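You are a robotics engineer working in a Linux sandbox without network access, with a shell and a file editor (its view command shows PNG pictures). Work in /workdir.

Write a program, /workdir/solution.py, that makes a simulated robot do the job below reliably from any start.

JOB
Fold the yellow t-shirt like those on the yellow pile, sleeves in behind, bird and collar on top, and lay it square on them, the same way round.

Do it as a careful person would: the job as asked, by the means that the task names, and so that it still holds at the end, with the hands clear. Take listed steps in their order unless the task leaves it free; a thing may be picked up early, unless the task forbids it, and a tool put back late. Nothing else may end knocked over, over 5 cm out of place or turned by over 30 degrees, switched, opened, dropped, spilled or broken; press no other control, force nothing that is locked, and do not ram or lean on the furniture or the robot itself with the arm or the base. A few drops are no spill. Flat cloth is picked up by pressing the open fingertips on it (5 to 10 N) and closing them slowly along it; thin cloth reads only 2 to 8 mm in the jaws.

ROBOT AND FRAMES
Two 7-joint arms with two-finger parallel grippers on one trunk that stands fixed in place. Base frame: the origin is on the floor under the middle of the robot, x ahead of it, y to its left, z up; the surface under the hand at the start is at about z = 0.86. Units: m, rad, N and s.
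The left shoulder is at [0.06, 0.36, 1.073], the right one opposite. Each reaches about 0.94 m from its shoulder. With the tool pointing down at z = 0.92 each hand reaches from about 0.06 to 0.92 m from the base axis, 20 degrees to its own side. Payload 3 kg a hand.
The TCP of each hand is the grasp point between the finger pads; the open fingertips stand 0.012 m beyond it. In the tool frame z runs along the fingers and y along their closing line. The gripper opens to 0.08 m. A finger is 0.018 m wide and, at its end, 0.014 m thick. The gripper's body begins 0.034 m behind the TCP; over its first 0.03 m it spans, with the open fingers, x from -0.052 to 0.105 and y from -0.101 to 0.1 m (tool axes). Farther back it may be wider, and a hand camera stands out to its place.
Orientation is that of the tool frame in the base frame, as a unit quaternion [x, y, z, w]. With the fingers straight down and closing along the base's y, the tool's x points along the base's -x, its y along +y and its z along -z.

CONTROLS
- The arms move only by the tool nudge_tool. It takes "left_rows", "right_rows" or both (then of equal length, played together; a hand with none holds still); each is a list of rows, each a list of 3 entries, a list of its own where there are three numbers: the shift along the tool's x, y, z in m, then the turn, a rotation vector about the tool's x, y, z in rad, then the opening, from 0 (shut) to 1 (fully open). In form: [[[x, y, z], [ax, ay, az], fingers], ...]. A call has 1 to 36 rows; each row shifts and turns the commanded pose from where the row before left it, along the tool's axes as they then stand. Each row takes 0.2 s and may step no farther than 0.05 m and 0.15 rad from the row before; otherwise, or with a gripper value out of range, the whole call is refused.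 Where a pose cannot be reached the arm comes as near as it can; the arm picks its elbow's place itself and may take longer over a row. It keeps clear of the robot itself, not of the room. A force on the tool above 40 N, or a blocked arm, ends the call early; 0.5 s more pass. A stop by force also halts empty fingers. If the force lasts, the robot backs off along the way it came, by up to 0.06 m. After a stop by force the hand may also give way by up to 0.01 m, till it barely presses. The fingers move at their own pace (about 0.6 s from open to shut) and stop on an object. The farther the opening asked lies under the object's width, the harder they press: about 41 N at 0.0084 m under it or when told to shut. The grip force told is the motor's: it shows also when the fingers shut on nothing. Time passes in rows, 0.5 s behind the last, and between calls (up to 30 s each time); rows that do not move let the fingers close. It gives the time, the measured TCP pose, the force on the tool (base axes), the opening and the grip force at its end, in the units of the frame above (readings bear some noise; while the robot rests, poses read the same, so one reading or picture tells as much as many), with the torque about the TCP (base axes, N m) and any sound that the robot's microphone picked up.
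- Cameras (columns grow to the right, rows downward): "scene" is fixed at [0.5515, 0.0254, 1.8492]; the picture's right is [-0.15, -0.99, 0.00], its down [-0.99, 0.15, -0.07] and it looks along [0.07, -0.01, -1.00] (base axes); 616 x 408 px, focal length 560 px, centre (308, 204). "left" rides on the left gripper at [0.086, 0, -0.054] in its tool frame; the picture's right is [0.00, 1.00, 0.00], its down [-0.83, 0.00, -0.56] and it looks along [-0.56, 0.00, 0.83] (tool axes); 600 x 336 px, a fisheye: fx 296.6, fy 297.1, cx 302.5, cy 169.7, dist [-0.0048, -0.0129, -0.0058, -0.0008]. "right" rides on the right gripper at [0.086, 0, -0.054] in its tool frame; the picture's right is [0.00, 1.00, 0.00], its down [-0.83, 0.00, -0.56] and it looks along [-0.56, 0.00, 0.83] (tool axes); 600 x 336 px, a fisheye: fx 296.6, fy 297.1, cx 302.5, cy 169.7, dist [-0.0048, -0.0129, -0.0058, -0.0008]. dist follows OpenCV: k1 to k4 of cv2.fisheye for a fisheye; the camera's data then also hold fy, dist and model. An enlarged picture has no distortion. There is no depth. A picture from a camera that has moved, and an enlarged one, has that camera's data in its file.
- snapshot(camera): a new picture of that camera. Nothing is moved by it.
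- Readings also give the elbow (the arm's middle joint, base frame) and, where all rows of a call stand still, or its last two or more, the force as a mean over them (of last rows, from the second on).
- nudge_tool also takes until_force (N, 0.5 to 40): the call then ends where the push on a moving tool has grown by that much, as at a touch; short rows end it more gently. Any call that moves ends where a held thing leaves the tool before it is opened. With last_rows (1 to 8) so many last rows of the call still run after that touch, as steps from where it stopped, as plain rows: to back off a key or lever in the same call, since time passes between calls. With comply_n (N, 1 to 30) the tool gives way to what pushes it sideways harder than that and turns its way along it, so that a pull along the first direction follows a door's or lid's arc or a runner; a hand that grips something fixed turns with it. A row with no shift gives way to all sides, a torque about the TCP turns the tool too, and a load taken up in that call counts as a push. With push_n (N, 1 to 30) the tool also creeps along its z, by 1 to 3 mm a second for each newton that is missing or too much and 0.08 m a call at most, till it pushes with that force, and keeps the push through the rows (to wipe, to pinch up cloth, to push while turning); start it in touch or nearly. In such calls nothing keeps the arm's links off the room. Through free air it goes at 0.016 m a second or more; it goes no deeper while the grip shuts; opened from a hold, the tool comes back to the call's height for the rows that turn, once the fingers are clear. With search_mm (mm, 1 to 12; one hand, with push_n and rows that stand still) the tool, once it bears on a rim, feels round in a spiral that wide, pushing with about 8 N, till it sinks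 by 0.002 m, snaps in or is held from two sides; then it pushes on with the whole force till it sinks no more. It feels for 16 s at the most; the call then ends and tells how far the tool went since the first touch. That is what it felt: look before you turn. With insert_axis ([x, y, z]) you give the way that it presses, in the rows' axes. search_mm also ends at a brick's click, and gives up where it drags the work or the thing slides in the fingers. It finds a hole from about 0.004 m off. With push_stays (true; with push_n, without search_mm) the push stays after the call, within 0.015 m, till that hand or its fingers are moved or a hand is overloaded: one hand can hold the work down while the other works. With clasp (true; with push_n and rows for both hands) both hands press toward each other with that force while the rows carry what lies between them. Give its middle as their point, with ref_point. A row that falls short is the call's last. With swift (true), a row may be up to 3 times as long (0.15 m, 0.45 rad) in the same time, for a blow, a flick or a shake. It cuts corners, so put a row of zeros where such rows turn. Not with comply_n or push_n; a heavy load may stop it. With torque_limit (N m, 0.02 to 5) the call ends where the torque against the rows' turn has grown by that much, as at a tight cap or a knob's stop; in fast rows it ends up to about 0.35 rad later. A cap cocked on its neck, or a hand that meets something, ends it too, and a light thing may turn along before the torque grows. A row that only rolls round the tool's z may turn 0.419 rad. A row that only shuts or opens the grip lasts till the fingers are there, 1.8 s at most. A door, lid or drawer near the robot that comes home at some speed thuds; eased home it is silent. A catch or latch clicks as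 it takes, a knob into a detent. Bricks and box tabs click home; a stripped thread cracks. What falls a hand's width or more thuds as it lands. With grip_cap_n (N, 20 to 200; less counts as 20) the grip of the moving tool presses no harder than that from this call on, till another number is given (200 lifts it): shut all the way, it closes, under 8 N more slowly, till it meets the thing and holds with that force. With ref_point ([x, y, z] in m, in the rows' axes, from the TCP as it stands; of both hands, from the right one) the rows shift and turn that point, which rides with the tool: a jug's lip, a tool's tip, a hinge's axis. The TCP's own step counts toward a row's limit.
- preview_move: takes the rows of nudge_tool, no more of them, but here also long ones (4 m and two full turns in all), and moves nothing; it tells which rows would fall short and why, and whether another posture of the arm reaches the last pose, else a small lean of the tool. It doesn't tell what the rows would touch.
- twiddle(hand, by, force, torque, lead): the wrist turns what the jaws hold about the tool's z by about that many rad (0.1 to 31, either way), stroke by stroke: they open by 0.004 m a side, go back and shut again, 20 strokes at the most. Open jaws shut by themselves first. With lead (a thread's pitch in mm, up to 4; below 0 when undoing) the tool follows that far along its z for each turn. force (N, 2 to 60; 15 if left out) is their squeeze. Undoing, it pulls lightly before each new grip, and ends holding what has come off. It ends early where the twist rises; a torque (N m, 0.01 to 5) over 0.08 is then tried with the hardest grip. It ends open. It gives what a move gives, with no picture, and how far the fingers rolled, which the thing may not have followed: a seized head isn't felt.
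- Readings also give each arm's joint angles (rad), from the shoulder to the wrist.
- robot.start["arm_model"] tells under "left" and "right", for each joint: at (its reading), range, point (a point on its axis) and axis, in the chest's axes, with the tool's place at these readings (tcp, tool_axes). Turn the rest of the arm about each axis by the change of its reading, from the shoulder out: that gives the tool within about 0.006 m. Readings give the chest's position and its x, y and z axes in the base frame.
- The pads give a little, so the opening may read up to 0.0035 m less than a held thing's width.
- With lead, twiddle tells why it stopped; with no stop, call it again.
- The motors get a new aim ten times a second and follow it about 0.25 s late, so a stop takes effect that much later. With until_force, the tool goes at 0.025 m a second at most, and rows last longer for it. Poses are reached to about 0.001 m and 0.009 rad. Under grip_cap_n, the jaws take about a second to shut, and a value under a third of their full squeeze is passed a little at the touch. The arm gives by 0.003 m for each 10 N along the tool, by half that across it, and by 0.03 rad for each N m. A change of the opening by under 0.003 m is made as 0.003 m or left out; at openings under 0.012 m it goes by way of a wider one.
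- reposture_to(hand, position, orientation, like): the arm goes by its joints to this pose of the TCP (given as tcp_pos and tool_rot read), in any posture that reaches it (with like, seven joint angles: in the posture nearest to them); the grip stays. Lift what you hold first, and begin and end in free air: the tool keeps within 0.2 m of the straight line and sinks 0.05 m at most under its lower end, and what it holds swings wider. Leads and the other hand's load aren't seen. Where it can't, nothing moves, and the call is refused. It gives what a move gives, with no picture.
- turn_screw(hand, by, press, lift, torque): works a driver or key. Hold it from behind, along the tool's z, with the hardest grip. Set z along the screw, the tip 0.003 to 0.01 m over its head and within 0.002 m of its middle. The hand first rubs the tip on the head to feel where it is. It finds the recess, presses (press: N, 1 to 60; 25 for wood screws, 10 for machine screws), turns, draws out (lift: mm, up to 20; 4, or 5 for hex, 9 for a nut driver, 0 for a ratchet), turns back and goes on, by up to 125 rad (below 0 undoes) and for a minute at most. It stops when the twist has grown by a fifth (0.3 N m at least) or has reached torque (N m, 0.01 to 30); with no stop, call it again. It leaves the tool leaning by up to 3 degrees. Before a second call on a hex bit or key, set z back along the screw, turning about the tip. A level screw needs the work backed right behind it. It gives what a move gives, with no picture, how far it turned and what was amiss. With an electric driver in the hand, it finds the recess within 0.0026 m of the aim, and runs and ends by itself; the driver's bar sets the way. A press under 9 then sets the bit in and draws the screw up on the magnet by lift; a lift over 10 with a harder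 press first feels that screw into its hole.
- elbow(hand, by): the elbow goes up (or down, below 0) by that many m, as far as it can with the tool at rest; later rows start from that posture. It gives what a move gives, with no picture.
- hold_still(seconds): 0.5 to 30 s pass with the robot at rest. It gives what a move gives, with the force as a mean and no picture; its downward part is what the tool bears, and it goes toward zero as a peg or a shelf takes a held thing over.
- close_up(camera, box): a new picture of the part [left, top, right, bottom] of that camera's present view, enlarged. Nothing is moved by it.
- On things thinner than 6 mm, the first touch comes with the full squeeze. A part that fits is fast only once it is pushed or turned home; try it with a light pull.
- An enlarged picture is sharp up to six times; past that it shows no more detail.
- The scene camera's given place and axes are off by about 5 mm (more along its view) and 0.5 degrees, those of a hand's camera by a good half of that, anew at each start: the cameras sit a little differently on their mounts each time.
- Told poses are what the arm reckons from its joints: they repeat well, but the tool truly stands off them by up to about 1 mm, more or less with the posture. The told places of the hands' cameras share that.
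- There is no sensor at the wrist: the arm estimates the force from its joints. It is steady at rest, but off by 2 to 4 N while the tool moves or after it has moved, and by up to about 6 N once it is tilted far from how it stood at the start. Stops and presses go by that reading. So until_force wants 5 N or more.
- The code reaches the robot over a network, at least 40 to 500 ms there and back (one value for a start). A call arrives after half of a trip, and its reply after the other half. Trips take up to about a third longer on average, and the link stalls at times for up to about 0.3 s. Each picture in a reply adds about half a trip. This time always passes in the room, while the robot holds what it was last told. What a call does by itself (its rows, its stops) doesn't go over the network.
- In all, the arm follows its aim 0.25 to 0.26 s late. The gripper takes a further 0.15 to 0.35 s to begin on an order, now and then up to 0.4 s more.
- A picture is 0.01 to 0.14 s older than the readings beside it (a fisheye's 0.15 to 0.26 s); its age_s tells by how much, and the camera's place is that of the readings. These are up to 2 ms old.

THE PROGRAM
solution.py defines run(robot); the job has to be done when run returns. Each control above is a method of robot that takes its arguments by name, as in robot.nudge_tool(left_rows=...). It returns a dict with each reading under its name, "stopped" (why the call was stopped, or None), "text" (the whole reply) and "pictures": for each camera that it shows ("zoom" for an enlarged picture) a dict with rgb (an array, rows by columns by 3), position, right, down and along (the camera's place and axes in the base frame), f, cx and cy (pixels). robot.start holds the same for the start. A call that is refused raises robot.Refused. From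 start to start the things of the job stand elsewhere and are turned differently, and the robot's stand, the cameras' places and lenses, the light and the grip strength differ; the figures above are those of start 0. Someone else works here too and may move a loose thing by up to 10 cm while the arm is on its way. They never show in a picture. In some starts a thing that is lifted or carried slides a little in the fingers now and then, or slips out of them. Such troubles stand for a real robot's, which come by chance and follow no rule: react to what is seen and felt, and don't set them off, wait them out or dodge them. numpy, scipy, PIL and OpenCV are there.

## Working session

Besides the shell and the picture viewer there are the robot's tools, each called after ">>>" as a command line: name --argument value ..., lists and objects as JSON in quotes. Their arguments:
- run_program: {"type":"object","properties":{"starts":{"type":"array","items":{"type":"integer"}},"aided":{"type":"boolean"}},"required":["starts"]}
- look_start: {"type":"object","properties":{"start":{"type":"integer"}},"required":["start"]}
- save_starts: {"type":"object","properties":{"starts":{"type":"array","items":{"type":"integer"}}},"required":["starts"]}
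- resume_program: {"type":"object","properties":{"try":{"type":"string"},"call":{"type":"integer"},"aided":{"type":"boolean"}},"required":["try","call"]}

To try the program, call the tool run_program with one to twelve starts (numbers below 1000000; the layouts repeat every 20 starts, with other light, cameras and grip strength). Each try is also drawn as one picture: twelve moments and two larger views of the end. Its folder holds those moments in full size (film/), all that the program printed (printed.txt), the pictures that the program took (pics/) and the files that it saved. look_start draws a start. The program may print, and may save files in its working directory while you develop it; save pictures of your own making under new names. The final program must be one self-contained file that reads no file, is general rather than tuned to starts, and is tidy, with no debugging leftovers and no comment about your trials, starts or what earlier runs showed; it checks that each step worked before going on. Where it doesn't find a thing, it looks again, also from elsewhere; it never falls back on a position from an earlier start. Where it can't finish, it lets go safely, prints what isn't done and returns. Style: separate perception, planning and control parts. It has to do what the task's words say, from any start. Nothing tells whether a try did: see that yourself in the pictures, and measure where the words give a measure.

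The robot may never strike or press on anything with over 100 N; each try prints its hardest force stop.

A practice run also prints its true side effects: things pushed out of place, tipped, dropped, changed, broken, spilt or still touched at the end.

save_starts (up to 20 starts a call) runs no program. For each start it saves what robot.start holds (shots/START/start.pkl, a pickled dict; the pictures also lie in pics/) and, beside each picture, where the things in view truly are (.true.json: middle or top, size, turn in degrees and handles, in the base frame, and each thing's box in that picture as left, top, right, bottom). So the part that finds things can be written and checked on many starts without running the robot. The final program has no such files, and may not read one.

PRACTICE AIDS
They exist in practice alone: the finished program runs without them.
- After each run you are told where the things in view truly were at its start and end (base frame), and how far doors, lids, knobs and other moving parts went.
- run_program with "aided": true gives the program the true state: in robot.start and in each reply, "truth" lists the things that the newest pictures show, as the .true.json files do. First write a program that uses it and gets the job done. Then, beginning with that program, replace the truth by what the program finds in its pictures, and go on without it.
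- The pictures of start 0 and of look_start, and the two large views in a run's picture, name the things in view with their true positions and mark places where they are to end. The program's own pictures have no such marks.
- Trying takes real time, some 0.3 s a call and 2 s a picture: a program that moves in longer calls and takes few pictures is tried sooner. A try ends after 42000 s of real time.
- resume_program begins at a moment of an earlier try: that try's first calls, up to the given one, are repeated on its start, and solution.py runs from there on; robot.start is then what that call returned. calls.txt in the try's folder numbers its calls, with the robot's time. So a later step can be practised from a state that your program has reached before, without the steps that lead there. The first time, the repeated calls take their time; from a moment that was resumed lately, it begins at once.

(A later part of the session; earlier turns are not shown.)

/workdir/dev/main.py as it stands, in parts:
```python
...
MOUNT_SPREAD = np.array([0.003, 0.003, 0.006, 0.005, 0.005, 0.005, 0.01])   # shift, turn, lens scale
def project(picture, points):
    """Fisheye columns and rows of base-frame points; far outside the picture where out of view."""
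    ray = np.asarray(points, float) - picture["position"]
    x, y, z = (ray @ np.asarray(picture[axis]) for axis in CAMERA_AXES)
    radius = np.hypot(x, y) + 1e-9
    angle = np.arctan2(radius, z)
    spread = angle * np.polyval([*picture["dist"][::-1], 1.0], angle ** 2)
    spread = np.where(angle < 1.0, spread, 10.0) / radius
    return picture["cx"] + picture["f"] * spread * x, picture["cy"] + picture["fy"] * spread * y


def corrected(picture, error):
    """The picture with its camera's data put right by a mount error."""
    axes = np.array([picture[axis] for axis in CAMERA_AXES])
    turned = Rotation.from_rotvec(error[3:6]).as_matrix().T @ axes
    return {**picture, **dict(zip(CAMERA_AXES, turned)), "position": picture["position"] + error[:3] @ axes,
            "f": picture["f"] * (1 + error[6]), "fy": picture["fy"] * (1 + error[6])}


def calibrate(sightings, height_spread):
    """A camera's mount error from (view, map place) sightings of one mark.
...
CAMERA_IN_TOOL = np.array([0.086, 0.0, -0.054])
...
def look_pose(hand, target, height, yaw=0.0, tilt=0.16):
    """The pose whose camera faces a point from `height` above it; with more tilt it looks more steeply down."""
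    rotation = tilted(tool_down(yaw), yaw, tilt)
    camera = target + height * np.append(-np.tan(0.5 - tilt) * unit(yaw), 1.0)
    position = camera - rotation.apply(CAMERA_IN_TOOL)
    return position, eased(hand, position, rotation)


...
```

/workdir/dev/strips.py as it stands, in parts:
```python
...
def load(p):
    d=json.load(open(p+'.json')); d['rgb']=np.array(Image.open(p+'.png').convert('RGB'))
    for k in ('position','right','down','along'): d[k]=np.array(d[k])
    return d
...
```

>>> run_program --starts '[0,1,4,5,7,8,11,12,13,17]' --aided true

```text
start 0: the program ran to its end; ended at 218 s after 103 calls; force stops 0; side effects: none; picture: runs/010_start0/film.png
truly, at the start (base frame, m): yellow t-shirt middle [0.642, -0.18, 0.862], its own corners (two of the hem, then the upper outer ends) [[0.484, -0.018, 0.862], [0.441, -0.284, 0.865], [0.696, -0.401, 0.863], [0.762, 0.012, 0.863]], the middle of its top edge [0.801, -0.206, 0.862], 100% lying open; folded yellow t-shirt middle [0.587, 0.285, 0.898], turned -109.0 degrees; folded yellow t-shirt middle [0.596, 0.279, 0.878], turned -111.0 degrees; shirt pile board middle [0.599, 0.286, 0.881], turned -110.0 degrees
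truly, at the end (base frame, m): yellow t-shirt middle [0.642, -0.18, 0.862], its own corners (two of the hem, then the upper outer ends) [[0.484, -0.018, 0.862], [0.441, -0.284, 0.865], [0.696, -0.401, 0.863], [0.762, 0.012, 0.863]], the middle of its top edge [0.801, -0.206, 0.862], 100% lying open; folded yellow t-shirt middle [0.587, 0.285, 0.898], turned -109.0 degrees; folded yellow t-shirt middle [0.596, 0.279, 0.878], turned -111.0 degrees; shirt pile board middle [0.599, 0.286, 0.881], turned -110.0 degrees; separated paint bottle middle [0.88, 0.25, 0.908], turned 90.0 degrees
truly, parts that move: paint shaker switch turns from 0 (shut) to 36 (open) degrees: -0 at the start, -0 to -0 on the way, -0 at the end; ultrasonic run key slides from 0 (shut) to 4 (open) mm: -0 at the start, -0 to -0 on the way, -0 at the end; paint shaker cup turns from 0 (shut) to 360 (open) degrees: -0 at the start, -0 to -0 on the way, -0 at the end; shavings drawer slides from 0 (shut) to 78 (open) mm: 0 at the start, 0 to 0 on the way, 0 at the end

start 1: the program ran to its end; ended at 185 s after 104 calls; force stops 0; side effects: none; picture: runs/010_start1/film.png
truly, at the start (base frame, m): yellow t-shirt middle [0.635, -0.18, 0.862], its own corners (two of the hem, then the upper outer ends) [[0.819, -0.313, 0.862], [0.816, -0.043, 0.865], [0.545, 0.028, 0.863], [0.55, -0.39, 0.863]], the middle of its top edge [0.474, -0.182, 0.862], 100% lying open; folded yellow t-shirt middle [0.591, 0.331, 0.898], turned -85.0 degrees; folded yellow t-shirt middle [0.6, 0.338, 0.878], turned -88.0 degrees; shirt pile board middle [0.6, 0.337, 0.881], turned -86.0 degrees; airbrush colour cup middle [0.88, 0.01, 0.876], turned 90.0 degrees; painting bench top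 left drawer middle [0.777, -0.22, 0.73], slid to 0.0 (shut 0.0, open 0.601)
truly, at the end (base frame, m): yellow t-shirt middle [0.635, -0.18, 0.862], its own corners (two of the hem, then the upper outer ends) [[0.819, -0.313, 0.862], [0.816, -0.043, 0.865], [0.545, 0.028, 0.863], [0.55, -0.39, 0.863]], the middle of its top edge [0.474, -0.182, 0.862], 100% lying open; folded yellow t-shirt middle [0.591, 0.331, 0.898], turned -85.0 degrees; folded yellow t-shirt middle [0.6, 0.338, 0.878], turned -88.0 degrees; shirt pile board middle [0.6, 0.337, 0.881], turned -86.0 degrees; blunt pencil middle [0.851, 0.35, 0.864], turned -84.0 degrees
truly, parts that move: painting bench top left drawer slides from 0 (shut) to 601 (open) mm: 0 at the start, 0 to 0 on the way, 0 at the end; ultrasonic run key slides from 0 (shut) to 4 (open) mm: -0 at the start, -0 to -0 on the way, -0 at the end; paint shaker switch turns from 0 (shut) to 36 (open) degrees: -0 at the start, -0 to -0 on the way, -0 at the end; paint shaker cup turns from 0 (shut) to 360 (open) degrees: -0 at the start, -0 to -0 on the way, -0 at the end; shavings drawer slides from 0 (shut) to 78 (open) mm: 0 at the start, 0 to 0 on the way, 0 at the end

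start 4: the program ran to its end; ended at 205 s after 103 calls; force stops 0; side effects: none; picture: runs/010_start4/film.png
truly, at the start (base frame, m): yellow t-shirt middle [0.642, -0.18, 0.862], its own corners (two of the hem, then the upper outer ends) [[0.469, -0.035, 0.862], [0.452, -0.303, 0.865], [0.717, -0.394, 0.863], [0.743, 0.023, 0.863]], the middle of its top edge [0.803, -0.19, 0.862], 100% lying open; folded yellow t-shirt middle [0.602, 0.254, 0.898], turned -99.0 degrees; folded yellow t-shirt middle [0.61, 0.249, 0.878], turned -101.0 degrees; shirt pile board middle [0.613, 0.257, 0.881], turned -100.0 degrees; separated paint bottle middle [0.88, 0.25, 0.908], turned 90.0 degrees; blunt pencil middle [0.851, 0.35, 0.864], turned -84.0 degrees; blunt pencil middle [0.851, 0.39, 0.864], turned -87.0 degrees; separated paint bottle middle [0.88, 0.18, 0.908], turned 90.0 degrees; blunt pencil middle [0.851, 0.43, 0.864], turned -90.0 degrees
truly, at the end (base frame, m): yellow t-shirt middle [0.642, -0.18, 0.862], its own corners (two of the hem, then the upper outer ends) [[0.469, -0.035, 0.862], [0.452, -0.303, 0.865], [0.717, -0.394, 0.863], [0.743, 0.023, 0.863]], the middle of its top edge [0.803, -0.19, 0.862], 100% lying open; folded yellow t-shirt middle [0.602, 0.254, 0.898], turned -99.0 degrees; folded yellow t-shirt middle [0.61, 0.249, 0.878], turned -101.0 degrees; shirt pile board middle [0.613, 0.257, 0.881], turned -100.0 degrees; separated paint bottle middle [0.88, 0.25, 0.908], turned 90.0 degrees; separated paint bottle middle [0.88, 0.18, 0.908], turned 90.0 degrees
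truly, parts that move: paint shaker switch turns from 0 (shut) to 36 (open) degrees: -0 at the start, -0 to -0 on the way, -0 at the end; ultrasonic run key slides from 0 (shut) to 4 (open) mm: -0 at the start, -0 to -0 on the way, -0 at the end; paint shaker cup turns from 0 (shut) to 360 (open) degrees: -0 at the start, -0 to -0 on the way, -0 at the end; painting bench top left drawer slides from 0 (shut) to 601 (open) mm: 0 at the start, 0 to 0 on the way, 0 at the end; painting bench top far left drawer slides from 0 (shut) to 601 (open) mm: 0 at the start, 0 to 0 on the way, 0 at the end; shavings drawer slides from 0 (shut) to 78 (open) mm: 0 at the start, 0 to 0 on the way, 0 at the end

start 5: the program ran to its end; ended at 183 s after 104 calls; force stops 0; side effects: none; picture: runs/010_start5/film.png
truly, at the start (base frame, m): yellow t-shirt middle [0.642, -0.18, 0.862], its own corners (two of the hem, then the upper outer ends) [[0.456, -0.051, 0.862], [0.465, -0.32, 0.865], [0.737, -0.386, 0.863], [0.723, 0.032, 0.863]], the middle of its top edge [0.803, -0.174, 0.862], 100% lying open; folded yellow t-shirt middle [0.582, 0.248, 0.898], turned -69.0 degrees; folded yellow t-shirt middle [0.589, 0.26, 0.878], turned -72.0 degrees; shirt pile board middle [0.59, 0.256, 0.881], turned -71.0 degrees
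truly, at the end (base frame, m): yellow t-shirt middle [0.642, -0.18, 0.862], its own corners (two of the hem, then the upper outer ends) [[0.456, -0.051, 0.862], [0.465, -0.32, 0.865], [0.737, -0.386, 0.863], [0.723, 0.032, 0.863]], the middle of its top edge [0.803, -0.174, 0.862], 100% lying open; folded yellow t-shirt middle [0.582, 0.248, 0.898], turned -69.0 degrees; folded yellow t-shirt middle [0.589, 0.26, 0.878], turned -72.0 degrees; shirt pile board middle [0.59, 0.256, 0.881], turned -71.0 degrees
truly, parts that move: ultrasonic run key slides from 0 (shut) to 4 (open) mm: -0 at the start, -0 to -0 on the way, -0 at the end; paint shaker switch turns from 0 (shut) to 36 (open) degrees: -0 at the start, -0 to -0 on the way, -0 at the end; paint shaker cup turns from 0 (shut) to 360 (open) degrees: -0 at the start, -0 to -0 on the way, -0 at the end; painting bench top left drawer slides from 0 (shut) to 601 (open) mm: 0 at the start, 0 to 0 on the way, 0 at the end; painting bench bottom left drawer slides from 0 (shut) to 601 (open) mm: 0 at the start, 0 to 0 on the way, 0 at the end; painting bench top far left drawer slides from 0 (shut) to 601 (open) mm: 0 at the start, 0 to 0 on the way, 0 at the end; painting bench bottom far left drawer slides from 0 (shut) to 601 (open) mm: 0 at the start, 0 to 0 on the way, 0 at the end

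start 7: the program ran to its end; ended at 213 s after 103 calls; force stops 0; side effects: none; picture: runs/010_start7/film.png
truly, at the start (base frame, m): yellow t-shirt middle [0.642, -0.18, 0.862], its own corners (two of the hem, then the upper outer ends) [[0.482, -0.02, 0.862], [0.442, -0.286, 0.865], [0.698, -0.4, 0.863], [0.76, 0.014, 0.863]], the middle of its top edge [0.801, -0.204, 0.862], 100% lying open; folded yellow t-shirt middle [0.583, 0.246, 0.898], turned -73.0 degrees; folded yellow t-shirt middle [0.591, 0.258, 0.878], turned -76.0 degrees; shirt pile board middle [0.592, 0.254, 0.881], turned -75.0 degrees; blunt pencil middle [0.851, 0.35, 0.864], turned -84.0 degrees; blunt pencil middle [0.851, 0.39, 0.864], turned -87.0 degrees; separated paint bottle middle [0.88, 0.25, 0.908], turned 90.0 degrees; blunt pencil middle [0.851, 0.43, 0.864], turned -90.0 degrees
truly, at the end (base frame, m): yellow t-shirt middle [0.642, -0.18, 0.862], its own corners (two of the hem, then the upper outer ends) [[0.482, -0.02, 0.862], [0.442, -0.286, 0.865], [0.698, -0.4, 0.863], [0.76, 0.014, 0.863]], the middle of its top edge [0.801, -0.204, 0.862], 100% lying open; folded yellow t-shirt middle [0.583, 0.246, 0.898], turned -73.0 degrees; folded yellow t-shirt middle [0.591, 0.258, 0.878], turned -76.0 degrees; shirt pile board middle [0.592, 0.254, 0.881], turned -75.0 degrees
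truly, parts that move: ultrasonic run key slides from 0 (shut) to 4 (open) mm: -0 at the start, -0 to -0 on the way, -0 at the end; paint shaker switch turns from 0 (shut) to 36 (open) degrees: -0 at the start, -0 to -0 on the way, -0 at the end; paint shaker cup turns from 0 (shut) to 360 (open) degrees: -0 at the start, -0 to -0 on the way, -0 at the end

start 8: the program ran to its end; ended at 195 s after 104 calls; force stops 0; side effects: none; picture: runs/010_start8/film.png
truly, at the start (base frame, m): yellow t-shirt middle [0.635, -0.179, 0.862], its own corners (two of the hem, then the upper outer ends) [[0.793, -0.342, 0.862], [0.837, -0.076, 0.865], [0.583, 0.041, 0.863], [0.514, -0.371, 0.863]], the middle of its top edge [0.476, -0.153, 0.862], 100% lying open; folded yellow t-shirt middle [0.598, 0.319, 0.898], turned -80.0 degrees; folded yellow t-shirt middle [0.607, 0.33, 0.878], turned -83.0 degrees; shirt pile board middle [0.608, 0.326, 0.881], turned -81.0 degrees; blunt pencil middle [0.851, 0.35, 0.864], turned -84.0 degrees; blunt pencil middle [0.851, 0.39, 0.864], turned -87.0 degrees; blunt pencil middle [0.851, 0.43, 0.864], turned -90.0 degrees; separated paint bottle middle [0.88, 0.25, 0.908], turned 90.0 degrees
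truly, at the end (base frame, m): yellow t-shirt middle [0.635, -0.179, 0.862], its own corners (two of the hem, then the upper outer ends) [[0.793, -0.342, 0.862], [0.837, -0.076, 0.865], [0.583, 0.041, 0.863], [0.514, -0.371, 0.863]], the middle of its top edge [0.476, -0.153, 0.862], 100% lying open; folded yellow t-shirt middle [0.598, 0.319, 0.898], turned -80.0 degrees; folded yellow t-shirt middle [0.607, 0.33, 0.878], turned -83.0 degrees; shirt pile board middle [0.608, 0.326, 0.881], turned -81.0 degrees; separated paint bottle middle [0.88, 0.25, 0.908], turned 90.0 degrees
truly, parts that move: paint shaker switch turns from 0 (shut) to 36 (open) degrees: -0 at the start, -0 to -0 on the way, -0 at the end; ultrasonic run key slides from 0 (shut) to 4 (open) mm: -0 at the start, -0 to -0 on the way, -0 at the end; paint shaker cup turns from 0 (shut) to 360 (open) degrees: -0 at the start, -0 to -0 on the way, -0 at the end; shavings drawer slides from 0 (shut) to 78 (open) mm: 0 at the start, 0 to 0 on the way, 0 at the end

start 11: the program ran to its end; ended at 184 s after 103 calls; force stops 0; side effects: none; picture: runs/010_start11/film.png
truly, at the start (base frame, m): yellow t-shirt middle [0.635, -0.18, 0.862], its own corners (two of the hem, then the upper outer ends) [[0.815, -0.317, 0.862], [0.819, -0.048, 0.865], [0.551, 0.031, 0.863], [0.544, -0.387, 0.863]], the middle of its top edge [0.474, -0.177, 0.862], 100% lying open; folded yellow t-shirt middle [0.546, 0.288, 0.898], turned -80.0 degrees; folded yellow t-shirt middle [0.555, 0.298, 0.878], turned -83.0 degrees; shirt pile board middle [0.556, 0.294, 0.881], turned -81.0 degrees; separated paint bottle middle [0.88, 0.25, 0.908], turned 90.0 degrees; blunt pencil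 middle [0.851, 0.35, 0.864], turned -84.0 degrees; blunt pencil middle [0.851, 0.39, 0.864], turned -87.0 degrees; separated paint bottle middle [0.88, 0.18, 0.908], turned 90.0 degrees; blunt pencil middle [0.851, 0.43, 0.864], turned -90.0 degrees; airbrush colour cup middle [0.88, 0.01, 0.876], turned 90.0 degrees
truly, at the end (base frame, m): yellow t-shirt middle [0.635, -0.18, 0.862], its own corners (two of the hem, then the upper outer ends) [[0.815, -0.317, 0.862], [0.819, -0.048, 0.865], [0.551, 0.031, 0.863], [0.544, -0.387, 0.863]], the middle of its top edge [0.474, -0.177, 0.862], 100% lying open; folded yellow t-shirt middle [0.546, 0.288, 0.898], turned -80.0 degrees; folded yellow t-shirt middle [0.555, 0.298, 0.878], turned -83.0 degrees; shirt pile board middle [0.556, 0.294, 0.881], turned -81.0 degrees
truly, parts that move: painting bench top far left drawer slides from 0 (shut) to 601 (open) mm: 0 at the start, 0 to 0 on the way, 0 at the end; ultrasonic run key slides from 0 (shut) to 4 (open) mm: -0 at the start, -0 to -0 on the way, -0 at the end; paint shaker switch turns from 0 (shut) to 36 (open) degrees: -0 at the start, -0 to -0 on the way, -0 at the end; paint shaker cup turns from 0 (shut) to 360 (open) degrees: -0 at the start, -0 to -0 on the way, -0 at the end

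start 12: the program ran to its end; ended at 188 s after 104 calls; force stops 0; side effects: none; picture: runs/010_start12/film.png
truly, at the start (base frame, m): yellow t-shirt middle [0.635, -0.18, 0.862], its own corners (two of the hem, then the upper outer ends) [[0.835, -0.287, 0.862], [0.795, -0.02, 0.865], [0.517, 0.014, 0.863], [0.579, -0.4, 0.863]], the middle of its top edge [0.476, -0.204, 0.862], 100% lying open; folded yellow t-shirt middle [0.582, 0.321, 0.898], turned -82.0 degrees; folded yellow t-shirt middle [0.591, 0.33, 0.878], turned -84.0 degrees; shirt pile board middle [0.592, 0.327, 0.881], turned -83.0 degrees
truly, at the end (base frame, m): yellow t-shirt middle [0.635, -0.18, 0.862], its own corners (two of the hem, then the upper outer ends) [[0.835, -0.287, 0.862], [0.795, -0.02, 0.865], [0.517, 0.014, 0.863], [0.579, -0.4, 0.863]], the middle of its top edge [0.476, -0.204, 0.862], 100% lying open; folded yellow t-shirt middle [0.582, 0.321, 0.898], turned -82.0 degrees; folded yellow t-shirt middle [0.591, 0.33, 0.878], turned -84.0 degrees; shirt pile board middle [0.592, 0.327, 0.881], turned -83.0 degrees
truly, parts that move: ultrasonic run key slides from 0 (shut) to 4 (open) mm: -0 at the start, -0 to -0 on the way, -0 at the end; paint shaker switch turns from 0 (shut) to 36 (open) degrees: -0 at the start, -0 to -0 on the way, -0 at the end; paint shaker cup turns from 0 (shut) to 360 (open) degrees: -0 at the start, -0 to -0 on the way, -0 at the end; shavings drawer slides from 0 (shut) to 78 (open) mm: 0 at the start, 0 to 0 on the way, 0 at the end

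start 13: the program ran to its end; ended at 202 s after 103 calls; force stops 0; side effects: none; picture: runs/010_start13/film.png
truly, at the start (base frame, m): yellow t-shirt middle [0.635, -0.18, 0.862], its own corners (two of the hem, then the upper outer ends) [[0.824, -0.305, 0.862], [0.81, -0.037, 0.865], [0.537, 0.025, 0.863], [0.558, -0.393, 0.863]], the middle of its top edge [0.474, -0.188, 0.862], 100% lying open; folded yellow t-shirt middle [0.607, 0.281, 0.898], turned -86.0 degrees; folded yellow t-shirt middle [0.617, 0.286, 0.878], turned -89.0 degrees; shirt pile board middle [0.617, 0.286, 0.881], turned -87.0 degrees; airbrush colour cup middle [0.88, 0.01, 0.876], turned 90.0 degrees; separated paint bottle middle [0.88, 0.25, 0.908], turned 90.0 degrees
truly, at the end (base frame, m): yellow t-shirt middle [0.635, -0.18, 0.862], its own corners (two of the hem, then the upper outer ends) [[0.824, -0.305, 0.862], [0.81, -0.037, 0.865], [0.537, 0.025, 0.863], [0.558, -0.393, 0.863]], the middle of its top edge [0.474, -0.188, 0.862], 100% lying open; folded yellow t-shirt middle [0.607, 0.281, 0.898], turned -86.0 degrees; folded yellow t-shirt middle [0.617, 0.286, 0.878], turned -89.0 degrees; shirt pile board middle [0.617, 0.286, 0.881], turned -87.0 degrees; separated paint bottle middle [0.88, 0.25, 0.908], turned 90.0 degrees; separated paint bottle middle [0.88, 0.18, 0.908], turned 90.0 degrees; blunt pencil middle [0.851, 0.35, 0.864], turned -84.0 degrees
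truly, parts that move: paint shaker switch turns from 0 (shut) to 36 (open) degrees: -0 at the start, -0 to -0 on the way, -0 at the end; ultrasonic run key slides from 0 (shut) to 4 (open) mm: -0 at the start, -0 to -0 on the way, -0 at the end; paint shaker cup turns from 0 (shut) to 360 (open) degrees: -0 at the start, -0 to -0 on the way, -0 at the end; shavings drawer slides from 0 (shut) to 78 (open) mm: 0 at the start, 0 to 0 on the way, 0 at the end

start 17: the program ran to its end; ended at 161 s after 92 calls; force stops 0; side effects: none; picture: runs/010_start17/film.png
truly, at the start (base frame, m): yellow t-shirt middle [0.635, -0.181, 0.862], its own corners (two of the hem, then the upper outer ends) [[0.839, -0.28, 0.862], [0.789, -0.015, 0.865], [0.51, 0.009, 0.863], [0.587, -0.402, 0.863]], the middle of its top edge [0.477, -0.21, 0.862], 100% lying open; folded yellow t-shirt middle [0.597, 0.293, 0.898], turned -82.0 degrees; folded yellow t-shirt middle [0.606, 0.303, 0.878], turned -84.0 degrees; shirt pile board middle [0.606, 0.3, 0.881], turned -83.0 degrees
truly, at the end (base frame, m): yellow t-shirt middle [0.635, -0.181, 0.862], its own corners (two of the hem, then the upper outer ends) [[0.839, -0.28, 0.862], [0.789, -0.015, 0.865], [0.51, 0.009, 0.863], [0.587, -0.402, 0.863]], the middle of its top edge [0.477, -0.21, 0.862], 100% lying open; folded yellow t-shirt middle [0.597, 0.293, 0.898], turned -82.0 degrees; folded yellow t-shirt middle [0.606, 0.303, 0.878], turned -84.0 degrees; shirt pile board middle [0.606, 0.3, 0.881], turned -83.0 degrees; separated paint bottle middle [0.88, 0.25, 0.908], turned 90.0 degrees
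truly, parts that move: paint shaker switch turns from 0 (shut) to 36 (open) degrees: -0 at the start, -0 to -0 on the way, -0 at the end; ultrasonic run key slides from 0 (shut) to 4 (open) mm: -0 at the start, -0 to -0 on the way, -0 at the end; paint shaker cup turns from 0 (shut) to 360 (open) degrees: -0 at the start, -0 to -0 on the way, -0 at the end; shavings drawer slides from 0 (shut) to 78 (open) mm: 0 at the start, 0 to 0 on the way, 0 at the end
op1 a move was refused (it found no way there; nothing moved)
```

```bash
cd /workdir; for d in runs/010_*; do echo $d; grep -E '^## (calib|pile|pattern|REF|dry F)' $d/log.txt | cut -c1-220; done; cat runs/010_start17/log.txt | cut -c1-220 | sed -n 1,110p
```

```text
runs/010_start0
## calib 4 [-0.0004 -0.0008 -0.0014 -0.0032 -0.0009  0.0036  0.0004] [0.5569 0.3028 0.9049] 0.3379
## pile Frame(origin=array([0.5854, 0.2866]), angle=-0.3269) 0.1722 0.1560 0.9048 [-0.0327  0.0062] 0.0020
## calib 4 [ 0.0027  0.003  -0.     -0.0036  0.0028 -0.006   0.0004] [ 0.6899 -0.187   0.8637] 0.2211
## pattern 0.3504 0.2128 [0.2289 0.0007] 0.0023
runs/010_start1
## calib 4 [ 0.     -0.0001 -0.0002 -0.0013  0.0051  0.0081  0.0007] [0.555  0.3353 0.8989] 0.3743
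## pile Frame(origin=array([0.5875, 0.3309]), angle=0.0892) 0.1718 0.1584 0.8989 [-0.034   0.0067] 0.0021
## calib 4 [ 0.001  -0.0003 -0.0055 -0.0017  0.0027  0.0081 -0.0048] [ 0.5862 -0.1825  0.8639] 0.2377
## pattern 0.3543 0.2145 [0.2301 0.0006] 0.0023
runs/010_start11
## calib 4 [ 0.0009  0.0001  0.0003 -0.0032  0.0021  0.0003  0.002 ] [0.5112 0.289  0.8964] 0.2619
## pile Frame(origin=array([0.5436, 0.2894]), angle=0.1779) 0.1724 0.1594 0.8963 [-0.0341  0.0062] 0.0021
## calib 4 [-0.0012  0.0033 -0.0003 -0.001   0.0022 -0.0004 -0.0015] [ 0.5857 -0.1804  0.8635] 0.2499
## pattern 0.3551 0.2155 [0.2308 0.0006] 0.0023
runs/010_start12
## calib 4 [-0.0017  0.0014  0.0031  0.0007 -0.0002 -0.0006  0.0021] [0.5485 0.3218 0.9065] 0.1615
## pile Frame(origin=array([0.5828, 0.3211]), angle=0.1453) 0.1714 0.1583 0.9064 [-0.0338  0.0061] 0.0021
## calib 4 [-0.0012  0.0001 -0.0034 -0.0049 -0.0001 -0.0008 -0.0008] [ 0.5874 -0.187   0.8642] 0.4353
## pattern 0.3541 0.2151 [0.2305 0.0004] 0.0023
runs/010_start13
## calib 4 [ 0.0015  0.      0.0008 -0.005  -0.      0.0019  0.0036] [0.5732 0.2838 0.9024] 0.4174
## pile Frame(origin=array([0.6066, 0.2797]), angle=0.0673) 0.1720 0.1581 0.9023 [-0.034   0.0065] 0.0021
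## calib 4 [-0.0007 -0.0017 -0.0031 -0.0039  0.0025 -0.0001 -0.0006] [ 0.5879 -0.1817  0.8649] 0.4764
## pattern 0.3540 0.2144 [0.2304 0.0004] 0.0023
runs/010_start17
## calib 4 [ 0.0017 -0.0014 -0.003  -0.0034 -0.0004  0.0031 -0.0008] [0.5626 0.2969 0.904 ] 0.4055
## pile Frame(origin=array([0.5971, 0.2957]), angle=0.1442) 0.1727 0.1594 0.9039 [-0.0343  0.0059] 0.0021
## calib 4 [ 0.0011 -0.0013 -0.006  -0.0025 -0.0009  0.0002 -0.0039] [ 0.5872 -0.1884  0.8642] 0.3392
## pattern 0.3557 0.2156 [0.2313 0.0005] 0.0023
## REFUSED reposture_to left [0.4863, -0.1343, 1.055] it found no way there; nothing moved
## dry FAIL op1 a move was refused (it found no way there; nothing moved)
runs/010_start4
## calib 4 [-0.0002 -0.0002 -0.0004 -0.0026 -0.0001  0.0014  0.0011] [0.5688 0.2646 0.9002] 0.2378
## pile Frame(origin=array([0.6   , 0.2534]), angle=-0.1522) 0.1725 0.1575 0.9001 [-0.0336  0.006 ] 0.0021
## calib 4 [-0.0005 -0.0005 -0.001  -0.0003  0.0017 -0.003  -0.0008] [ 0.6913 -0.1824  0.865 ] 0.0994
## pattern 0.3534 0.2148 [0.2301 0.0008] 0.0023
runs/010_start5
## calib 4 [-0.0023  0.0007  0.0015  0.0002  0.0006  0.0041  0.0011] [0.5472 0.2403 0.9079] 0.1658
## pile Frame(origin=array([0.582 , 0.2451]), angle=0.3659) 0.1722 0.1587 0.9078 [-0.0337  0.0066] 0.0020
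## calib 4 [-0.0008 -0.0006  0.0056 -0.0035  0.0046  0.0024  0.0066] [ 0.6908 -0.1765  0.8664] 0.3435
## pattern 0.3527 0.2139 [0.2309 0.0007] 0.0023
runs/010_start7
## calib 4 [ 0.0013 -0.0002  0.      0.0002  0.0044  0.0004  0.0003] [0.5485 0.2428 0.9086] 0.1810
## pile Frame(origin=array([0.5833, 0.2477]), angle=0.2965) 0.1710 0.1573 0.9086 [-0.0339  0.0057] 0.0020
## calib 4 [ 0.0018  0.0032  0.002  -0.0026 -0.0018  0.0031  0.0018] [ 0.6918 -0.1878  0.8641] 0.1860
## pattern 0.3511 0.2132 [0.2295 0.0007] 0.0023
runs/010_start8
## calib 4 [ 0.002  -0.0003 -0.0003  0.0005  0.0026  0.0017 -0.0003] [0.5637 0.3203 0.908 ] 0.0453
## pile Frame(origin=array([0.5986, 0.3199]), angle=0.1706) 0.1712 0.1582 0.9080 [-0.0338  0.0059] 0.0021
## calib 4 [-0.0015  0.0013 -0.004  -0.0037  0.0026 -0.0005 -0.0028] [ 0.5873 -0.1712  0.8635] 0.2643
## pattern 0.3548 0.2156 [0.2309 0.0005] 0.0023
## variant 17 None [0.5308, 0.2599, 1.2009]
1 nudge_tool {'left_rows': 1} real=1 t=0.8 l [0.5308, 0.26, 1.2009] Fz0.1 w0.0800 r [0.5616, -0.1217, 1.1792] Fz0.0 w0.0800
    Q [0.115, -0.255, 0.082, 2.014, 0.021, 1.381, 0.192] [0.335, -0.024, 0.106, 1.819, 0.003, 1.347, 0.442]
2 reposture_to {'hand': 'left'} real=3 t=2.1 l [0.5559, 0.3002, 1.1731] Fz0.5 w0.0800 r [0.5617, -0.1218, 1.1793] Fz1.4 w0.0800
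    Q [-0.192, -0.099, 0.288, 1.887, 0.045, 1.508, 0.084] [0.335, -0.024, 0.106, 1.819, 0.002, 1.347, 0.442]
3 snapshot {'camera': 'left'} real=5
    TRUTH {'corners': [[0.51, 0.009, 0.863], [0.587, -0.402, 0.863], [0.839, -0.28, 0.862], [0.789, -0.015, 0.865]], 'own_corners': [[0.839, -0.28, 0.862], [0.789, -0.015, 0.865], [0.51, 0.009, 0.863], [0.587, -0.402, 0.
4 reposture_to {'hand': 'left'} real=8 t=3.8 l [0.5343, 0.4351, 1.1326] Fz0.3 w0.0800 r [0.5616, -0.1213, 1.1792] Fz1.2 w0.0800
    Q [-0.183, -0.145, 0.033, 2.047, -0.017, 1.398, -0.141] [0.335, -0.024, 0.108, 1.819, 0.003, 1.347, 0.442]
5 snapshot {'camera': 'left'} real=10
    TRUTH {'corners': [[0.51, 0.009, 0.863], [0.587, -0.402, 0.863], [0.839, -0.28, 0.862], [0.789, -0.015, 0.865]], 'own_corners': [[0.839, -0.28, 0.862], [0.789, -0.015, 0.865], [0.51, 0.009, 0.863], [0.587, -0.402, 0.
6 reposture_to {'hand': 'left'} real=14 t=6.0 l [0.5339, 0.155, 1.1332] Fz0.4 w0.0800 r [0.5616, -0.1219, 1.1792] Fz1.9 w0.0800
    Q [-0.271, -0.051, 0.644, 1.929, 0.086, 1.407, 0.354] [0.335, -0.026, 0.106, 1.82, 0.003, 1.347, 0.442]
7 snapshot {'camera': 'left'} real=16
    TRUTH {'corners': [[0.51, 0.009, 0.863], [0.587, -0.402, 0.863], [0.839, -0.28, 0.862], [0.789, -0.015, 0.865]], 'own_corners': [[0.839, -0.28, 0.862], [0.789, -0.015, 0.865], [0.51, 0.009, 0.863], [0.587, -0.402, 0.
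8 reposture_to {'hand': 'left'} real=21 t=9.2 l [0.5627, 0.3038, 1.0731] Fz-0.2 w0.0800 r [0.5617, -0.1216, 1.1792] Fz1.7 w0.0800
    Q [0.129, -0.099, 0.031, 2.173, -0.162, 1.121, -1.166] [0.335, -0.024, 0.108, 1.819, 0.003, 1.347, 0.442]
9 snapshot {'camera': 'left'} real=22
    TRUTH {'corners': [[0.51, 0.009, 0.863], [0.587, -0.402, 0.863], [0.839, -0.28, 0.862], [0.789, -0.015, 0.865]], 'own_corners': [[0.839, -0.28, 0.862], [0.789, -0.015, 0.865], [0.51, 0.009, 0.863], [0.587, -0.402, 0.
10 reposture_to {'hand': 'left'} real=28 t=12.6 l [0.5898, 0.3099, 1.1331] Fz0.2 w0.0800 r [0.5617, -0.1217, 1.1793] Fz1.8 w0.0800
    Q [1.541, -0.56, -1.204, 2.075, -0.686, 1.257, -2.018] [0.335, -0.024, 0.108, 1.82, 0.003, 1.347, 0.442]
11 snapshot {'camera': 'left'} real=31
    TRUTH {'corners': [[0.51, 0.009, 0.863], [0.587, -0.402, 0.863], [0.839, -0.28, 0.862], [0.789, -0.015, 0.865]], 'own_corners': [[0.839, -0.28, 0.862], [0.789, -0.015, 0.865], [0.51, 0.009, 0.863], [0.587, -0.402, 0.
## calib 4 [ 0.0017 -0.0014 -0.003  -0.0034 -0.0004  0.0031 -0.0008] [0.5626 0.2969 0.904 ] 0.4055
12 reposture_to {'hand': 'left'} real=38 t=16.7 l [0.5187, 0.2974, 1.1768] Fz-0.1 w0.0800 r [0.5615, -0.1217, 1.1793] Fz1.7 w0.0800
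    Q [-0.237, -0.218, 0.326, 1.998, 0.087, 1.513, 0.068] [0.335, -0.024, 0.108, 1.819, 0.003, 1.347, 0.442]
13 snapshot {'camera': 'left'} real=39
    TRUTH {'corners': [[0.51, 0.009, 0.863], [0.587, -0.402, 0.863], [0.839, -0.28, 0.862], [0.789, -0.015, 0.865]], 'own_corners': [[0.839, -0.28, 0.862], [0.789, -0.015, 0.865], [0.51, 0.009, 0.863], [0.587, -0.402, 0.
14 reposture_to {'hand': 'left'} real=44 t=19.5 l [0.6249, 0.2951, 1.0994] Fz1.3 w0.0800 r [0.5617, -0.1219, 1.1791] Fz0.9 w0.0800
    Q [0.674, 0.405, -0.712, 1.506, 0.248, 1.747, -0.058] [0.335, -0.024, 0.106, 1.819, 0.003, 1.347, 0.442]
15 snapshot {'camera': 'left'} real=47
    TRUTH {'corners': [[0.51, 0.009, 0.863], [0.587, -0.402, 0.863], [0.839, -0.28, 0.862], [0.789, -0.015, 0.865]], 'own_corners': [[0.839, -0.28, 0.862], [0.789, -0.015, 0.865], [0.51, 0.009, 0.863], [0.587, -0.402, 0.
## pile Frame(origin=array([0.5971, 0.2957]), angle=0.1442) 0.1727 0.1594 0.9039 [-0.0343  0.0059] 0.0021
16 reposture_to {'hand': 'right'} real=53 t=23.0 l [0.6251, 0.2958, 1.0996] Fz0.1 w0.0800 r [0.5262, -0.1801, 1.2779] Fz0.6 w0.0800
    Q [0.672, 0.405, -0.71, 1.506, 0.248, 1.745, -0.059] [-0.955, -0.175, 1.173, 1.574, 0.199, 1.789, 0.232]
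17 snapshot {'camera': 'right'} real=55
    TRUTH {'corners': [[0.51, 0.009, 0.863], [0.587, -0.402, 0.863], [0.839, -0.28, 0.862], [0.789, -0.015, 0.865]], 'own_corners': [[0.839, -0.28, 0.862], [0.789, -0.015, 0.865], [0.51, 0.009, 0.863], [0.587, -0.402, 0.
18 reposture_to {'hand': 'right'} real=60 t=25.7 l [0.6252, 0.2959, 1.0995] Fz0.5 w0.0800 r [0.5592, -0.0494, 1.0976] Fz1.7 w0.0800
    Q [0.672, 0.405, -0.71, 1.506, 0.248, 1.745, -0.059] [-1.735, -0.318, 2.149, 1.721, 0.33, 1.405, 0.333]
19 snapshot {'camera': 'right'} real=62
    TRUTH {'corners': [[0.51, 0.009, 0.863], [0.587, -0.402, 0.863], [0.839, -0.28, 0.862], [0.789, -0.015, 0.865]], 'own_corners': [[0.839, -0.28, 0.862], [0.789, -0.015, 0.865], [0.51, 0.009, 0.863], [0.587, -0.402, 0.
20 reposture_to {'hand': 'right'} real=68 t=29.5 l [0.6252, 0.2957, 1.0996] Fz-0.1 w0.0800 r [0.5589, -0.3295, 1.0976] Fz-0.2 w0.0800
    Q [0.672, 0.405, -0.71, 1.506, 0.248, 1.745, -0.059] [-0.51, -0.079, 0.552, 2.049, 0.051, 1.323, 0.023]
21 snapshot {'camera': 'right'} real=69
    TRUTH {'corners': [[0.51, 0.009, 0.863], [0.587, -0.402, 0.863], [0.839, -0.28, 0.862], [0.789, -0.015, 0.865]], 'own_corners': [[0.839, -0.28, 0.862], [0.789, -0.015, 0.865], [0.51, 0.009, 0.863], [0.587, -0.402, 0.
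22 reposture_to {'hand': 'right'} real=74 t=32.3 l [0.6252, 0.2956, 1.0995] Fz1.1 w0.0800 r [0.5881, -0.1972, 1.0382] Fz1.2 w0.0800
    Q [0.672, 0.405, -0.71, 1.506, 0.248, 1.747, -0.059] [-0.983, 0.688, 1.559, 1.977, -0.82, 1.386, -0.531]
23 snapshot {'camera': 'right'} real=76
    TRUTH {'corners': [[0.51, 0.009, 0.863], [0.587, -0.402, 0.863], [0.839, -0.28, 0.862], [0.789, -0.015, 0.865]], 'own_corners': [[0.839, -0.28, 0.862], [0.789, -0.015, 0.865], [0.51, 0.009, 0.863], [0.587, -0.402, 0.
24 reposture_to {'hand': 'right'} real=80 t=35.0 l [0.6253, 0.2957, 1.0995] Fz0.4 w0.0800 r [0.6147, -0.2048, 1.0977] Fz0.8 w0.0800
    Q [0.67, 0.405, -0.71, 1.504, 0.248, 1.747, -0.058] [-1.066, 0.862, 1.745, 1.943, -1.012, 1.435, -1.684]
25 snapshot {'camera': 'right'} real=82
    TRUTH {'corners': [[0.51, 0.009, 0.863], [0.587, -0.402, 0.863], [0.839, -0.28, 0.862], [0.789, -0.015, 0.865]], 'own_corners': [[0.839, -0.28, 0.862], [0.789, -0.015, 0.865], [0.51, 0.009, 0.863], [0.587, -0.402, 0.
## calib 4 [ 0.0011 -0.0013 -0.006  -0.0025 -0.0009  0.0002 -0.0039] [ 0.5872 -0.1884  0.8642] 0.3392
26 reposture_to {'hand': 'right'} real=89 t=39.2 l [0.6253, 0.2958, 1.0994] Fz0.5 w0.0800 r [0.5465, -0.1784, 1.2783] Fz1.1 w0.0800
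    Q [0.67, 0.405, -0.71, 1.506, 0.248, 1.745, -0.058] [0.332, 0.009, 0.002, 1.497, 0.054, 1.787, 0.346]
27 snapshot {'camera': 'right'} real=91
    TRUTH {'corners': [[0.51, 0.009, 0.863], [0.587, -0.402, 0.863], [0.839, -0.28, 0.862], [0.789, -0.015, 0.865]], 'own_corners': [[0.839, -0.28, 0.862], [0.789, -0.015, 0.865], [0.51, 0.009, 0.863], [0.587, -0.402, 0.
## pattern 0.3557 0.2156 [0.2313 0.0005] 0.0023
28 reposture_to {'hand': 'left'} real=96 t=42.0 l [0.5527, 0.2958, 1.1767] Fz0.6 w0.0800 r [0.5466, -0.1787, 1.278] Fz0.6 w0.0800
    Q [-0.159, -0.106, 0.265, 1.887, 0.045, 1.517, 0.098] [0.332, 0.009, 0.003, 1.496, 0.052, 1.787, 0.344]
29 reposture_to {'hand': 'right'} real=97 t=43.0 l [0.5528, 0.2958, 1.1765] Fz0.6 w0.0800 r [0.5455, -0.1783, 1.2779] Fz0.7 w0.0800
    Q [-0.157, -0.105, 0.264, 1.885, 0.045, 1.518, 0.096] [0.333, 0.007, 0.003, 1.499, 0.052, 1.787, 0.346]
30 nudge_tool {'left_rows': 1} real=98 t=43.8 l [0.5528, 0.2958, 1.1766] Fz0.5 w0.0800 r [0.5456, -0.1783, 1.2779] Fz0.9 w0.0800
    Q [-0.157, -0.105, 0.264, 1.885, 0.045, 1.518, 0.096] [0.332, 0.007, 0.003, 1.499, 0.052, 1.787, 0.346]
31 snapshot {'camera': 'left'} real=100
    TRUTH {'corners': [[0.51, 0.009, 0.863], [0.587, -0.402, 0.863], [0.839, -0.28, 0.862], [0.789, -0.015, 0.865]], 'own_corners': [[0.839, -0.28, 0.862], [0.789, -0.015, 0.865], [0.51, 0.009, 0.863], [0.587, -0.402, 0.
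## placed_by (array([ 0.0002, -0.0002]), -0.0015, 0.0004)
32 reposture_to {'hand': 'right'} real=102 t=45.0 l [0.5528, 0.2958, 1.1765] Fz0.4 w0.0800 r [0.5456, -0.1783, 1.2779] Fz0.6 w0.0800
    Q [-0.157, -0.105, 0.264, 1.885, 0.045, 1.518, 0.096] [0.332, 0.007, 0.003, 1.499, 0.052, 1.787, 0.346]
33 snapshot {'camera': 'right'} real=104
    TRUTH {'corners': [[0.51, 0.009, 0.863], [0.587, -0.402, 0.863], [0.839, -0.28, 0.862], [0.789, -0.015, 0.865]], 'own_corners': [[0.839, -0.28, 0.862], [0.789, -0.015, 0.865], [0.51, 0.009, 0.863], [0.587, -0.402, 0.
## look Frame(origin=array([ 0.8146, -0.1451]), angle=-2.9541) [[134, 134, 134, 212, 146], [134, 134, 134, 213, 145]]
34 reposture_to {'hand': 'right'} real=112 t=50.4 l [0.5528, 0.2956, 1.1766] Fz0.4 w0.0800 r [0.7805, -0.0749, 1.0555] Fz1.2 w0.0800
    Q [-0.157, -0.105, 0.265, 1.885, 0.045, 1.518, 0.098] [-0.098, 1.173, 1.337, 0.791, -1.136, 1.663, -2.672]
## REFUSED reposture_to left [0.4863, -0.1343, 1.055] it found no way there; nothing moved
## dry FAIL op1 a move was refused (it found no way there; nothing moved)
35 nudge_tool {'left_rows': 1} real=114 t=51.4 l [0.5528, 0.2958, 1.1765] Fz0.3 w0.0800 r [0.7801, -0.0748, 1.0594] Fz1.3 w0.0800
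    Q [-0.157, -0.105, 0.264, 1.885, 0.045, 1.518, 0.096] [-0.087, 1.168, 1.335, 0.775, -1.134, 1.672, -2.677]
36 reposture_to {'hand': 'right'} real=122 t=56.2 l [0.5528, 0.2957, 1.1765] Fz-1.0 w0.0800 r [0.5458, -0.1783, 1.308] Fz0.8 w0.0800
    Q [-0.157, -0.105, 0.264, 1.885, 0.045, 1.518, 0.096] [0.478, 0.044, -0.15, 1.374, 0.063, 1.876, 0.344]
37 reposture_to {'hand': 'left'} real=124 t=57.2 l [0.5532, 0.296, 1.1965] Fz0.0 w0.0800 r [0.5454, -0.1783, 1.3076] Fz2.7 w0.0800
    Q [-0.337, -0.11, 0.431, 1.833, 0.061, 1.569, 0.084] [0.478, 0.042, -0.148, 1.375, 0.061, 1.876, 0.342]
38 nudge_tool {'left_rows': 1} real=125 t=58.1 l [0.5532, 0.2953, 1.1972] Fz0.2 w0.0800 r [0.5454, -0.1785, 1.3076] Fz2.8 w0.0800
    Q [-0.335, -0.108, 0.431, 1.829, 0.061, 1.571, 0.084] [0.478, 0.042, -0.148, 1.377, 0.061, 1.874, 0.342]
39 reposture_to {'hand': 'right'} real=133 t=62.9 l [0.5533, 0.2956, 1.1971] Fz0.4 w0.0800 r [0.4741, -0.2274, 1.0552] Fz1.5 w0.0800
    Q [-0.335, -0.108, 0.431, 1.829, 0.061, 1.571, 0.084] [-1.6, 0.761, 2.051, 2.41, -0.702, 1.234, -0.173]
40 reposture_to {'hand': 'left'} real=138 t=65.8 l [0.6271, 0.0312, 1.055] Fz1.8 w0.0800 r [0.4741, -0.2274, 1.0551] Fz1.6 w0.0800
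    Q [0.021, 0.396, 0.592, 1.649, -0.236, 1.166, -1.433] [-1.599, 0.761, 2.051, 2.412, -0.702, 1.234, -0.171]
41 nudge_tool {'left_rows': 5} real=141 t=67.5 l [0.6258, 0.0321, 0.9397] Fz0.0 w0.0346 r [0.4745, -0.2281, 0.9404] Fz0.5 w0.0352
    Q [0.052, 0.522, 0.538, 1.773, -0.321, 0.935, -1.377] [-1.447, 0.646, 1.733, 2.531, -0.841, 0.932, -0.124]
42 snapshot {'camera': 'left'} real=143
    TRUTH {'corners': [[0.51, 0.009, 0.863], [0.587, -0.402, 0.863], [0.839, -0.28, 0.862], [0.789, -0.015, 0.865]], 'own_corners': [[0.839, -0.28, 0.862], [0.789, -0.015, 0.865], [0.51, 0.009, 0.863], [0.587, -0.402, 0.
43 snapshot {'camera': 'right'} real=145
    TRUTH {'corners': [[0.51, 0.009, 0.863], [0.587, -0.402, 0.863], [0.839, -0.28, 0.862], [0.789, -0.015, 0.865]], 'own_corners': [[0.839, -0.28, 0.862], [0.789, -0.015, 0.865], [0.51, 0.009, 0.863], [0.587, -0.402, 0.
44 nudge_tool {'left_rows': 2} real=147 t=69.3 l [0.627, 0.0324, 0.9131] Fz0.5 w0.0346 r [0.4744, -0.2266, 0.9124] Fz2.1 w0.0352
    Q [0.065, 0.564, 0.518, 1.778, -0.347, 0.892, -1.365] [-1.363, 0.616, 1.614, 2.543, -0.878, 0.852, -0.112]
45 nudge_tool {'left_rows': 1} real=149 t=70.6 l [0.6268, 0.032, 0.9131] Fz0.2 w0.0000 r [0.4736, -0.2268, 0.9125] Fz1.9 w0.0000
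    Q [0.065, 0.564, 0.518, 1.778, -0.347, 0.892, -1.363] [-1.365, 0.616, 1.616, 2.545, -0.878, 0.852, -0.11]
46 nudge_tool {'left_rows': 3} real=152 t=71.8 l [0.6271, 0.0322, 0.9452] Fz0.9 w0.0000 r [0.4736, -0.2274, 0.9451] Fz0.9 w0.0000
    Q [0.052, 0.518, 0.538, 1.763, -0.316, 0.949, -1.382] [-1.461, 0.651, 1.752, 2.531, -0.831, 0.941, -0.133]
## pinched 0.0/0.0
47 nudge_tool {'left_rows': 8} real=156 t=74.0 l [0.7205, -0.0247, 1.0476] Fz1.8 w0.0000 r [0.5693, -0.2825, 1.046] Fz0.8 w0.0000
    Q [0.274, 0.85, 0.489, 0.92, -0.361, 1.442, -1.45] [-1.422, 0.674, 1.747, 2.171, -0.714, 1.213, -0.367]
48 nudge_tool {'left_rows': 5} real=160 t=76.0 l [0.6787, 0.0005, 0.9477] Fz0.0 w0.0000 r [0.5252, -0.2585, 0.949] Fz-0.4 w0.0000
    Q [0.089, 0.545, 0.461, 1.836, -0.48, 0.44, -1.258] [-1.513, 0.424, 1.756, 2.538, -1.18, 0.744, 0.098]
49 nudge_tool {'left_rows': 5} real=164 t=77.6 l [0.6228, 0.0344, 0.917] Fz1.1 w0.0000 r [0.4708, -0.2254, 0.9167] Fz1.1 w0.0000
    Q [0.056, 0.433, 0.44, 2.1, -0.517, 0.281, -1.204] [-1.515, 0.379, 1.827, 2.66, -1.255, 0.693, 0.291]
50 nudge_tool {'left_rows': 1} real=167 t=79.0 l [0.6228, 0.0344, 0.9171] Fz0.8 w0.0349 r [0.4703, -0.2251, 0.9166] Fz0.1 w0.0349
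    Q [0.056, 0.433, 0.44, 2.098, -0.515, 0.283, -1.204] [-1.518, 0.375, 1.829, 2.662, -1.251, 0.689, 0.29]
```

```bash
cd /workdir && cat > dev/t4.py <<'E'
import sys,glob; sys.path.insert(0,'dev')
from main import *
from strips import load
base=load('runs/010_start0/pics/000_left')
class V:
    def __init__(s,p,z): s.picture,s.z=p,z
def pic(pose):
    p,R=pose
    return {**base,'position':p+R.apply(CAMERA_IN_TOOL),'right':R.apply([0,1,0]),'down':R.apply([-0.829,0,-0.559]),'along':R.apply([-0.559,0,0.829])}
def back(pc,uv,z,g):
    return optimize.least_squares(lambda q:np.subtract(project(pc,np.r_[q,z]),uv),g).x
rng=np.random.default_rng(0)
def test(spec):
    out=[]
    for i in range(40):
        mark=np.array([0.56,0.29,0.908]); err=rng.normal(size=7)*MOUNT_SPREAD*[.7,.7,.7,.7,.7,.7,.7]
        S=[]
        for aside,h,yaw,tilt in spec:
            pc=pic(look_pose('left',np.array([0.56,0.29+aside,0.9]),h,-yaw,tilt))
            uv=np.array(project(corrected({**pc,'position':pc['position']+rng.normal(size=3)*0.0005},err),mark))+rng.normal(size=2)*0.2
            S.append((V(pc,0.9),back(pc,uv,0.9,mark[:2])))
        e,m,miss=calibrate(S,0.03); out.append(m-mark)
    print(np.round(np.std(out,0)*1000,1),spec, np.round([look_pose('left',np.array([0.56,0.29+a,0.9]),h,-y,t)[0] for a,h,y,t in spec],2).tolist())
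test([(0.14,0.3,0,.16),(-0.14,0.3,0,.16),(0,.24,1.4,.16),(0,.3,2.6,.16)])
test([(0.14,0.3,0,.16),(-0.14,0.3,0,.16),(0,.24,1.4,.5),(0,.3,2.6,.16)])
test([(0.14,0.3,0,.16),(-0.14,0.3,0,.16),(0,.24,1.4,.5),(0,.24,1.4,-.2),(0,.3,2.6,.16)])
test([(0.14,0.3,0,.16),(-0.14,0.3,0,.16),(0,.24,0,.5),(0,.22,1.4,-.2),(0,.3,2.6,.16)])
test([(0.14,0.3,0,.16),(-0.14,0.3,0,.16),(0,.26,0,.42),(0,.22,1.4,-.25),(0,.26,2.6,.16)])
test([(0.14,0.3,0,.42),(-0.14,0.3,0,.42),(0,.22,1.3,-.25),(0,.26,2.6,.16)])
E
python dev/t4.py
```

```text
[0.3 0.4 3.5] [(0.14, 0.3, 0, 0.16), (-0.14, 0.3, 0, 0.16), (0, 0.24, 1.4, 0.16), (0, 0.3, 2.6, 0.16)] [[0.53, 0.43, 1.13], [0.53, 0.15, 1.13], [0.56, 0.3, 1.07], [0.59, 0.31, 1.13]]
[0.3 0.4 2.3] [(0.14, 0.3, 0, 0.16), (-0.14, 0.3, 0, 0.16), (0, 0.24, 1.4, 0.5), (0, 0.3, 2.6, 0.16)] [[0.53, 0.43, 1.13], [0.53, 0.15, 1.13], [0.57, 0.24, 1.05], [0.59, 0.31, 1.13]]
[0.4 0.4 1.3] [(0.14, 0.3, 0, 0.16), (-0.14, 0.3, 0, 0.16), (0, 0.24, 1.4, 0.5), (0, 0.24, 1.4, -0.2), (0, 0.3, 2.6, 0.16)] [[0.53, 0.43, 1.13], [0.53, 0.15, 1.13], [0.57, 0.24, 1.05], [0.54, 0.4, 1.1], [0.59, 0.31, 1.13]]
[0.4 0.3 1.3] [(0.14, 0.3, 0, 0.16), (-0.14, 0.3, 0, 0.16), (0, 0.24, 0, 0.5), (0, 0.22, 1.4, -0.2), (0, 0.3, 2.6, 0.16)] [[0.53, 0.43, 1.13], [0.53, 0.15, 1.13], [0.61, 0.29, 1.05], [0.54, 0.38, 1.08], [0.59, 0.31, 1.13]]
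[0.3 0.4 1.4] [(0.14, 0.3, 0, 0.16), (-0.14, 0.3, 0, 0.16), (0, 0.26, 0, 0.42), (0, 0.22, 1.4, -0.25), (0, 0.26, 2.6, 0.16)] [[0.53, 0.43, 1.13], [0.53, 0.15, 1.13], [0.6, 0.29, 1.08], [0.54, 0.4, 1.09], [0.57, 0.3, 1.09]]
[0.4 0.5 1.4] [(0.14, 0.3, 0, 0.42), (-0.14, 0.3, 0, 0.42), (0, 0.22, 1.3, -0.25), (0, 0.26, 2.6, 0.16)] [[0.59, 0.43, 1.12], [0.59, 0.15, 1.12], [0.53, 0.39, 1.09], [0.57, 0.3, 1.09]]
```

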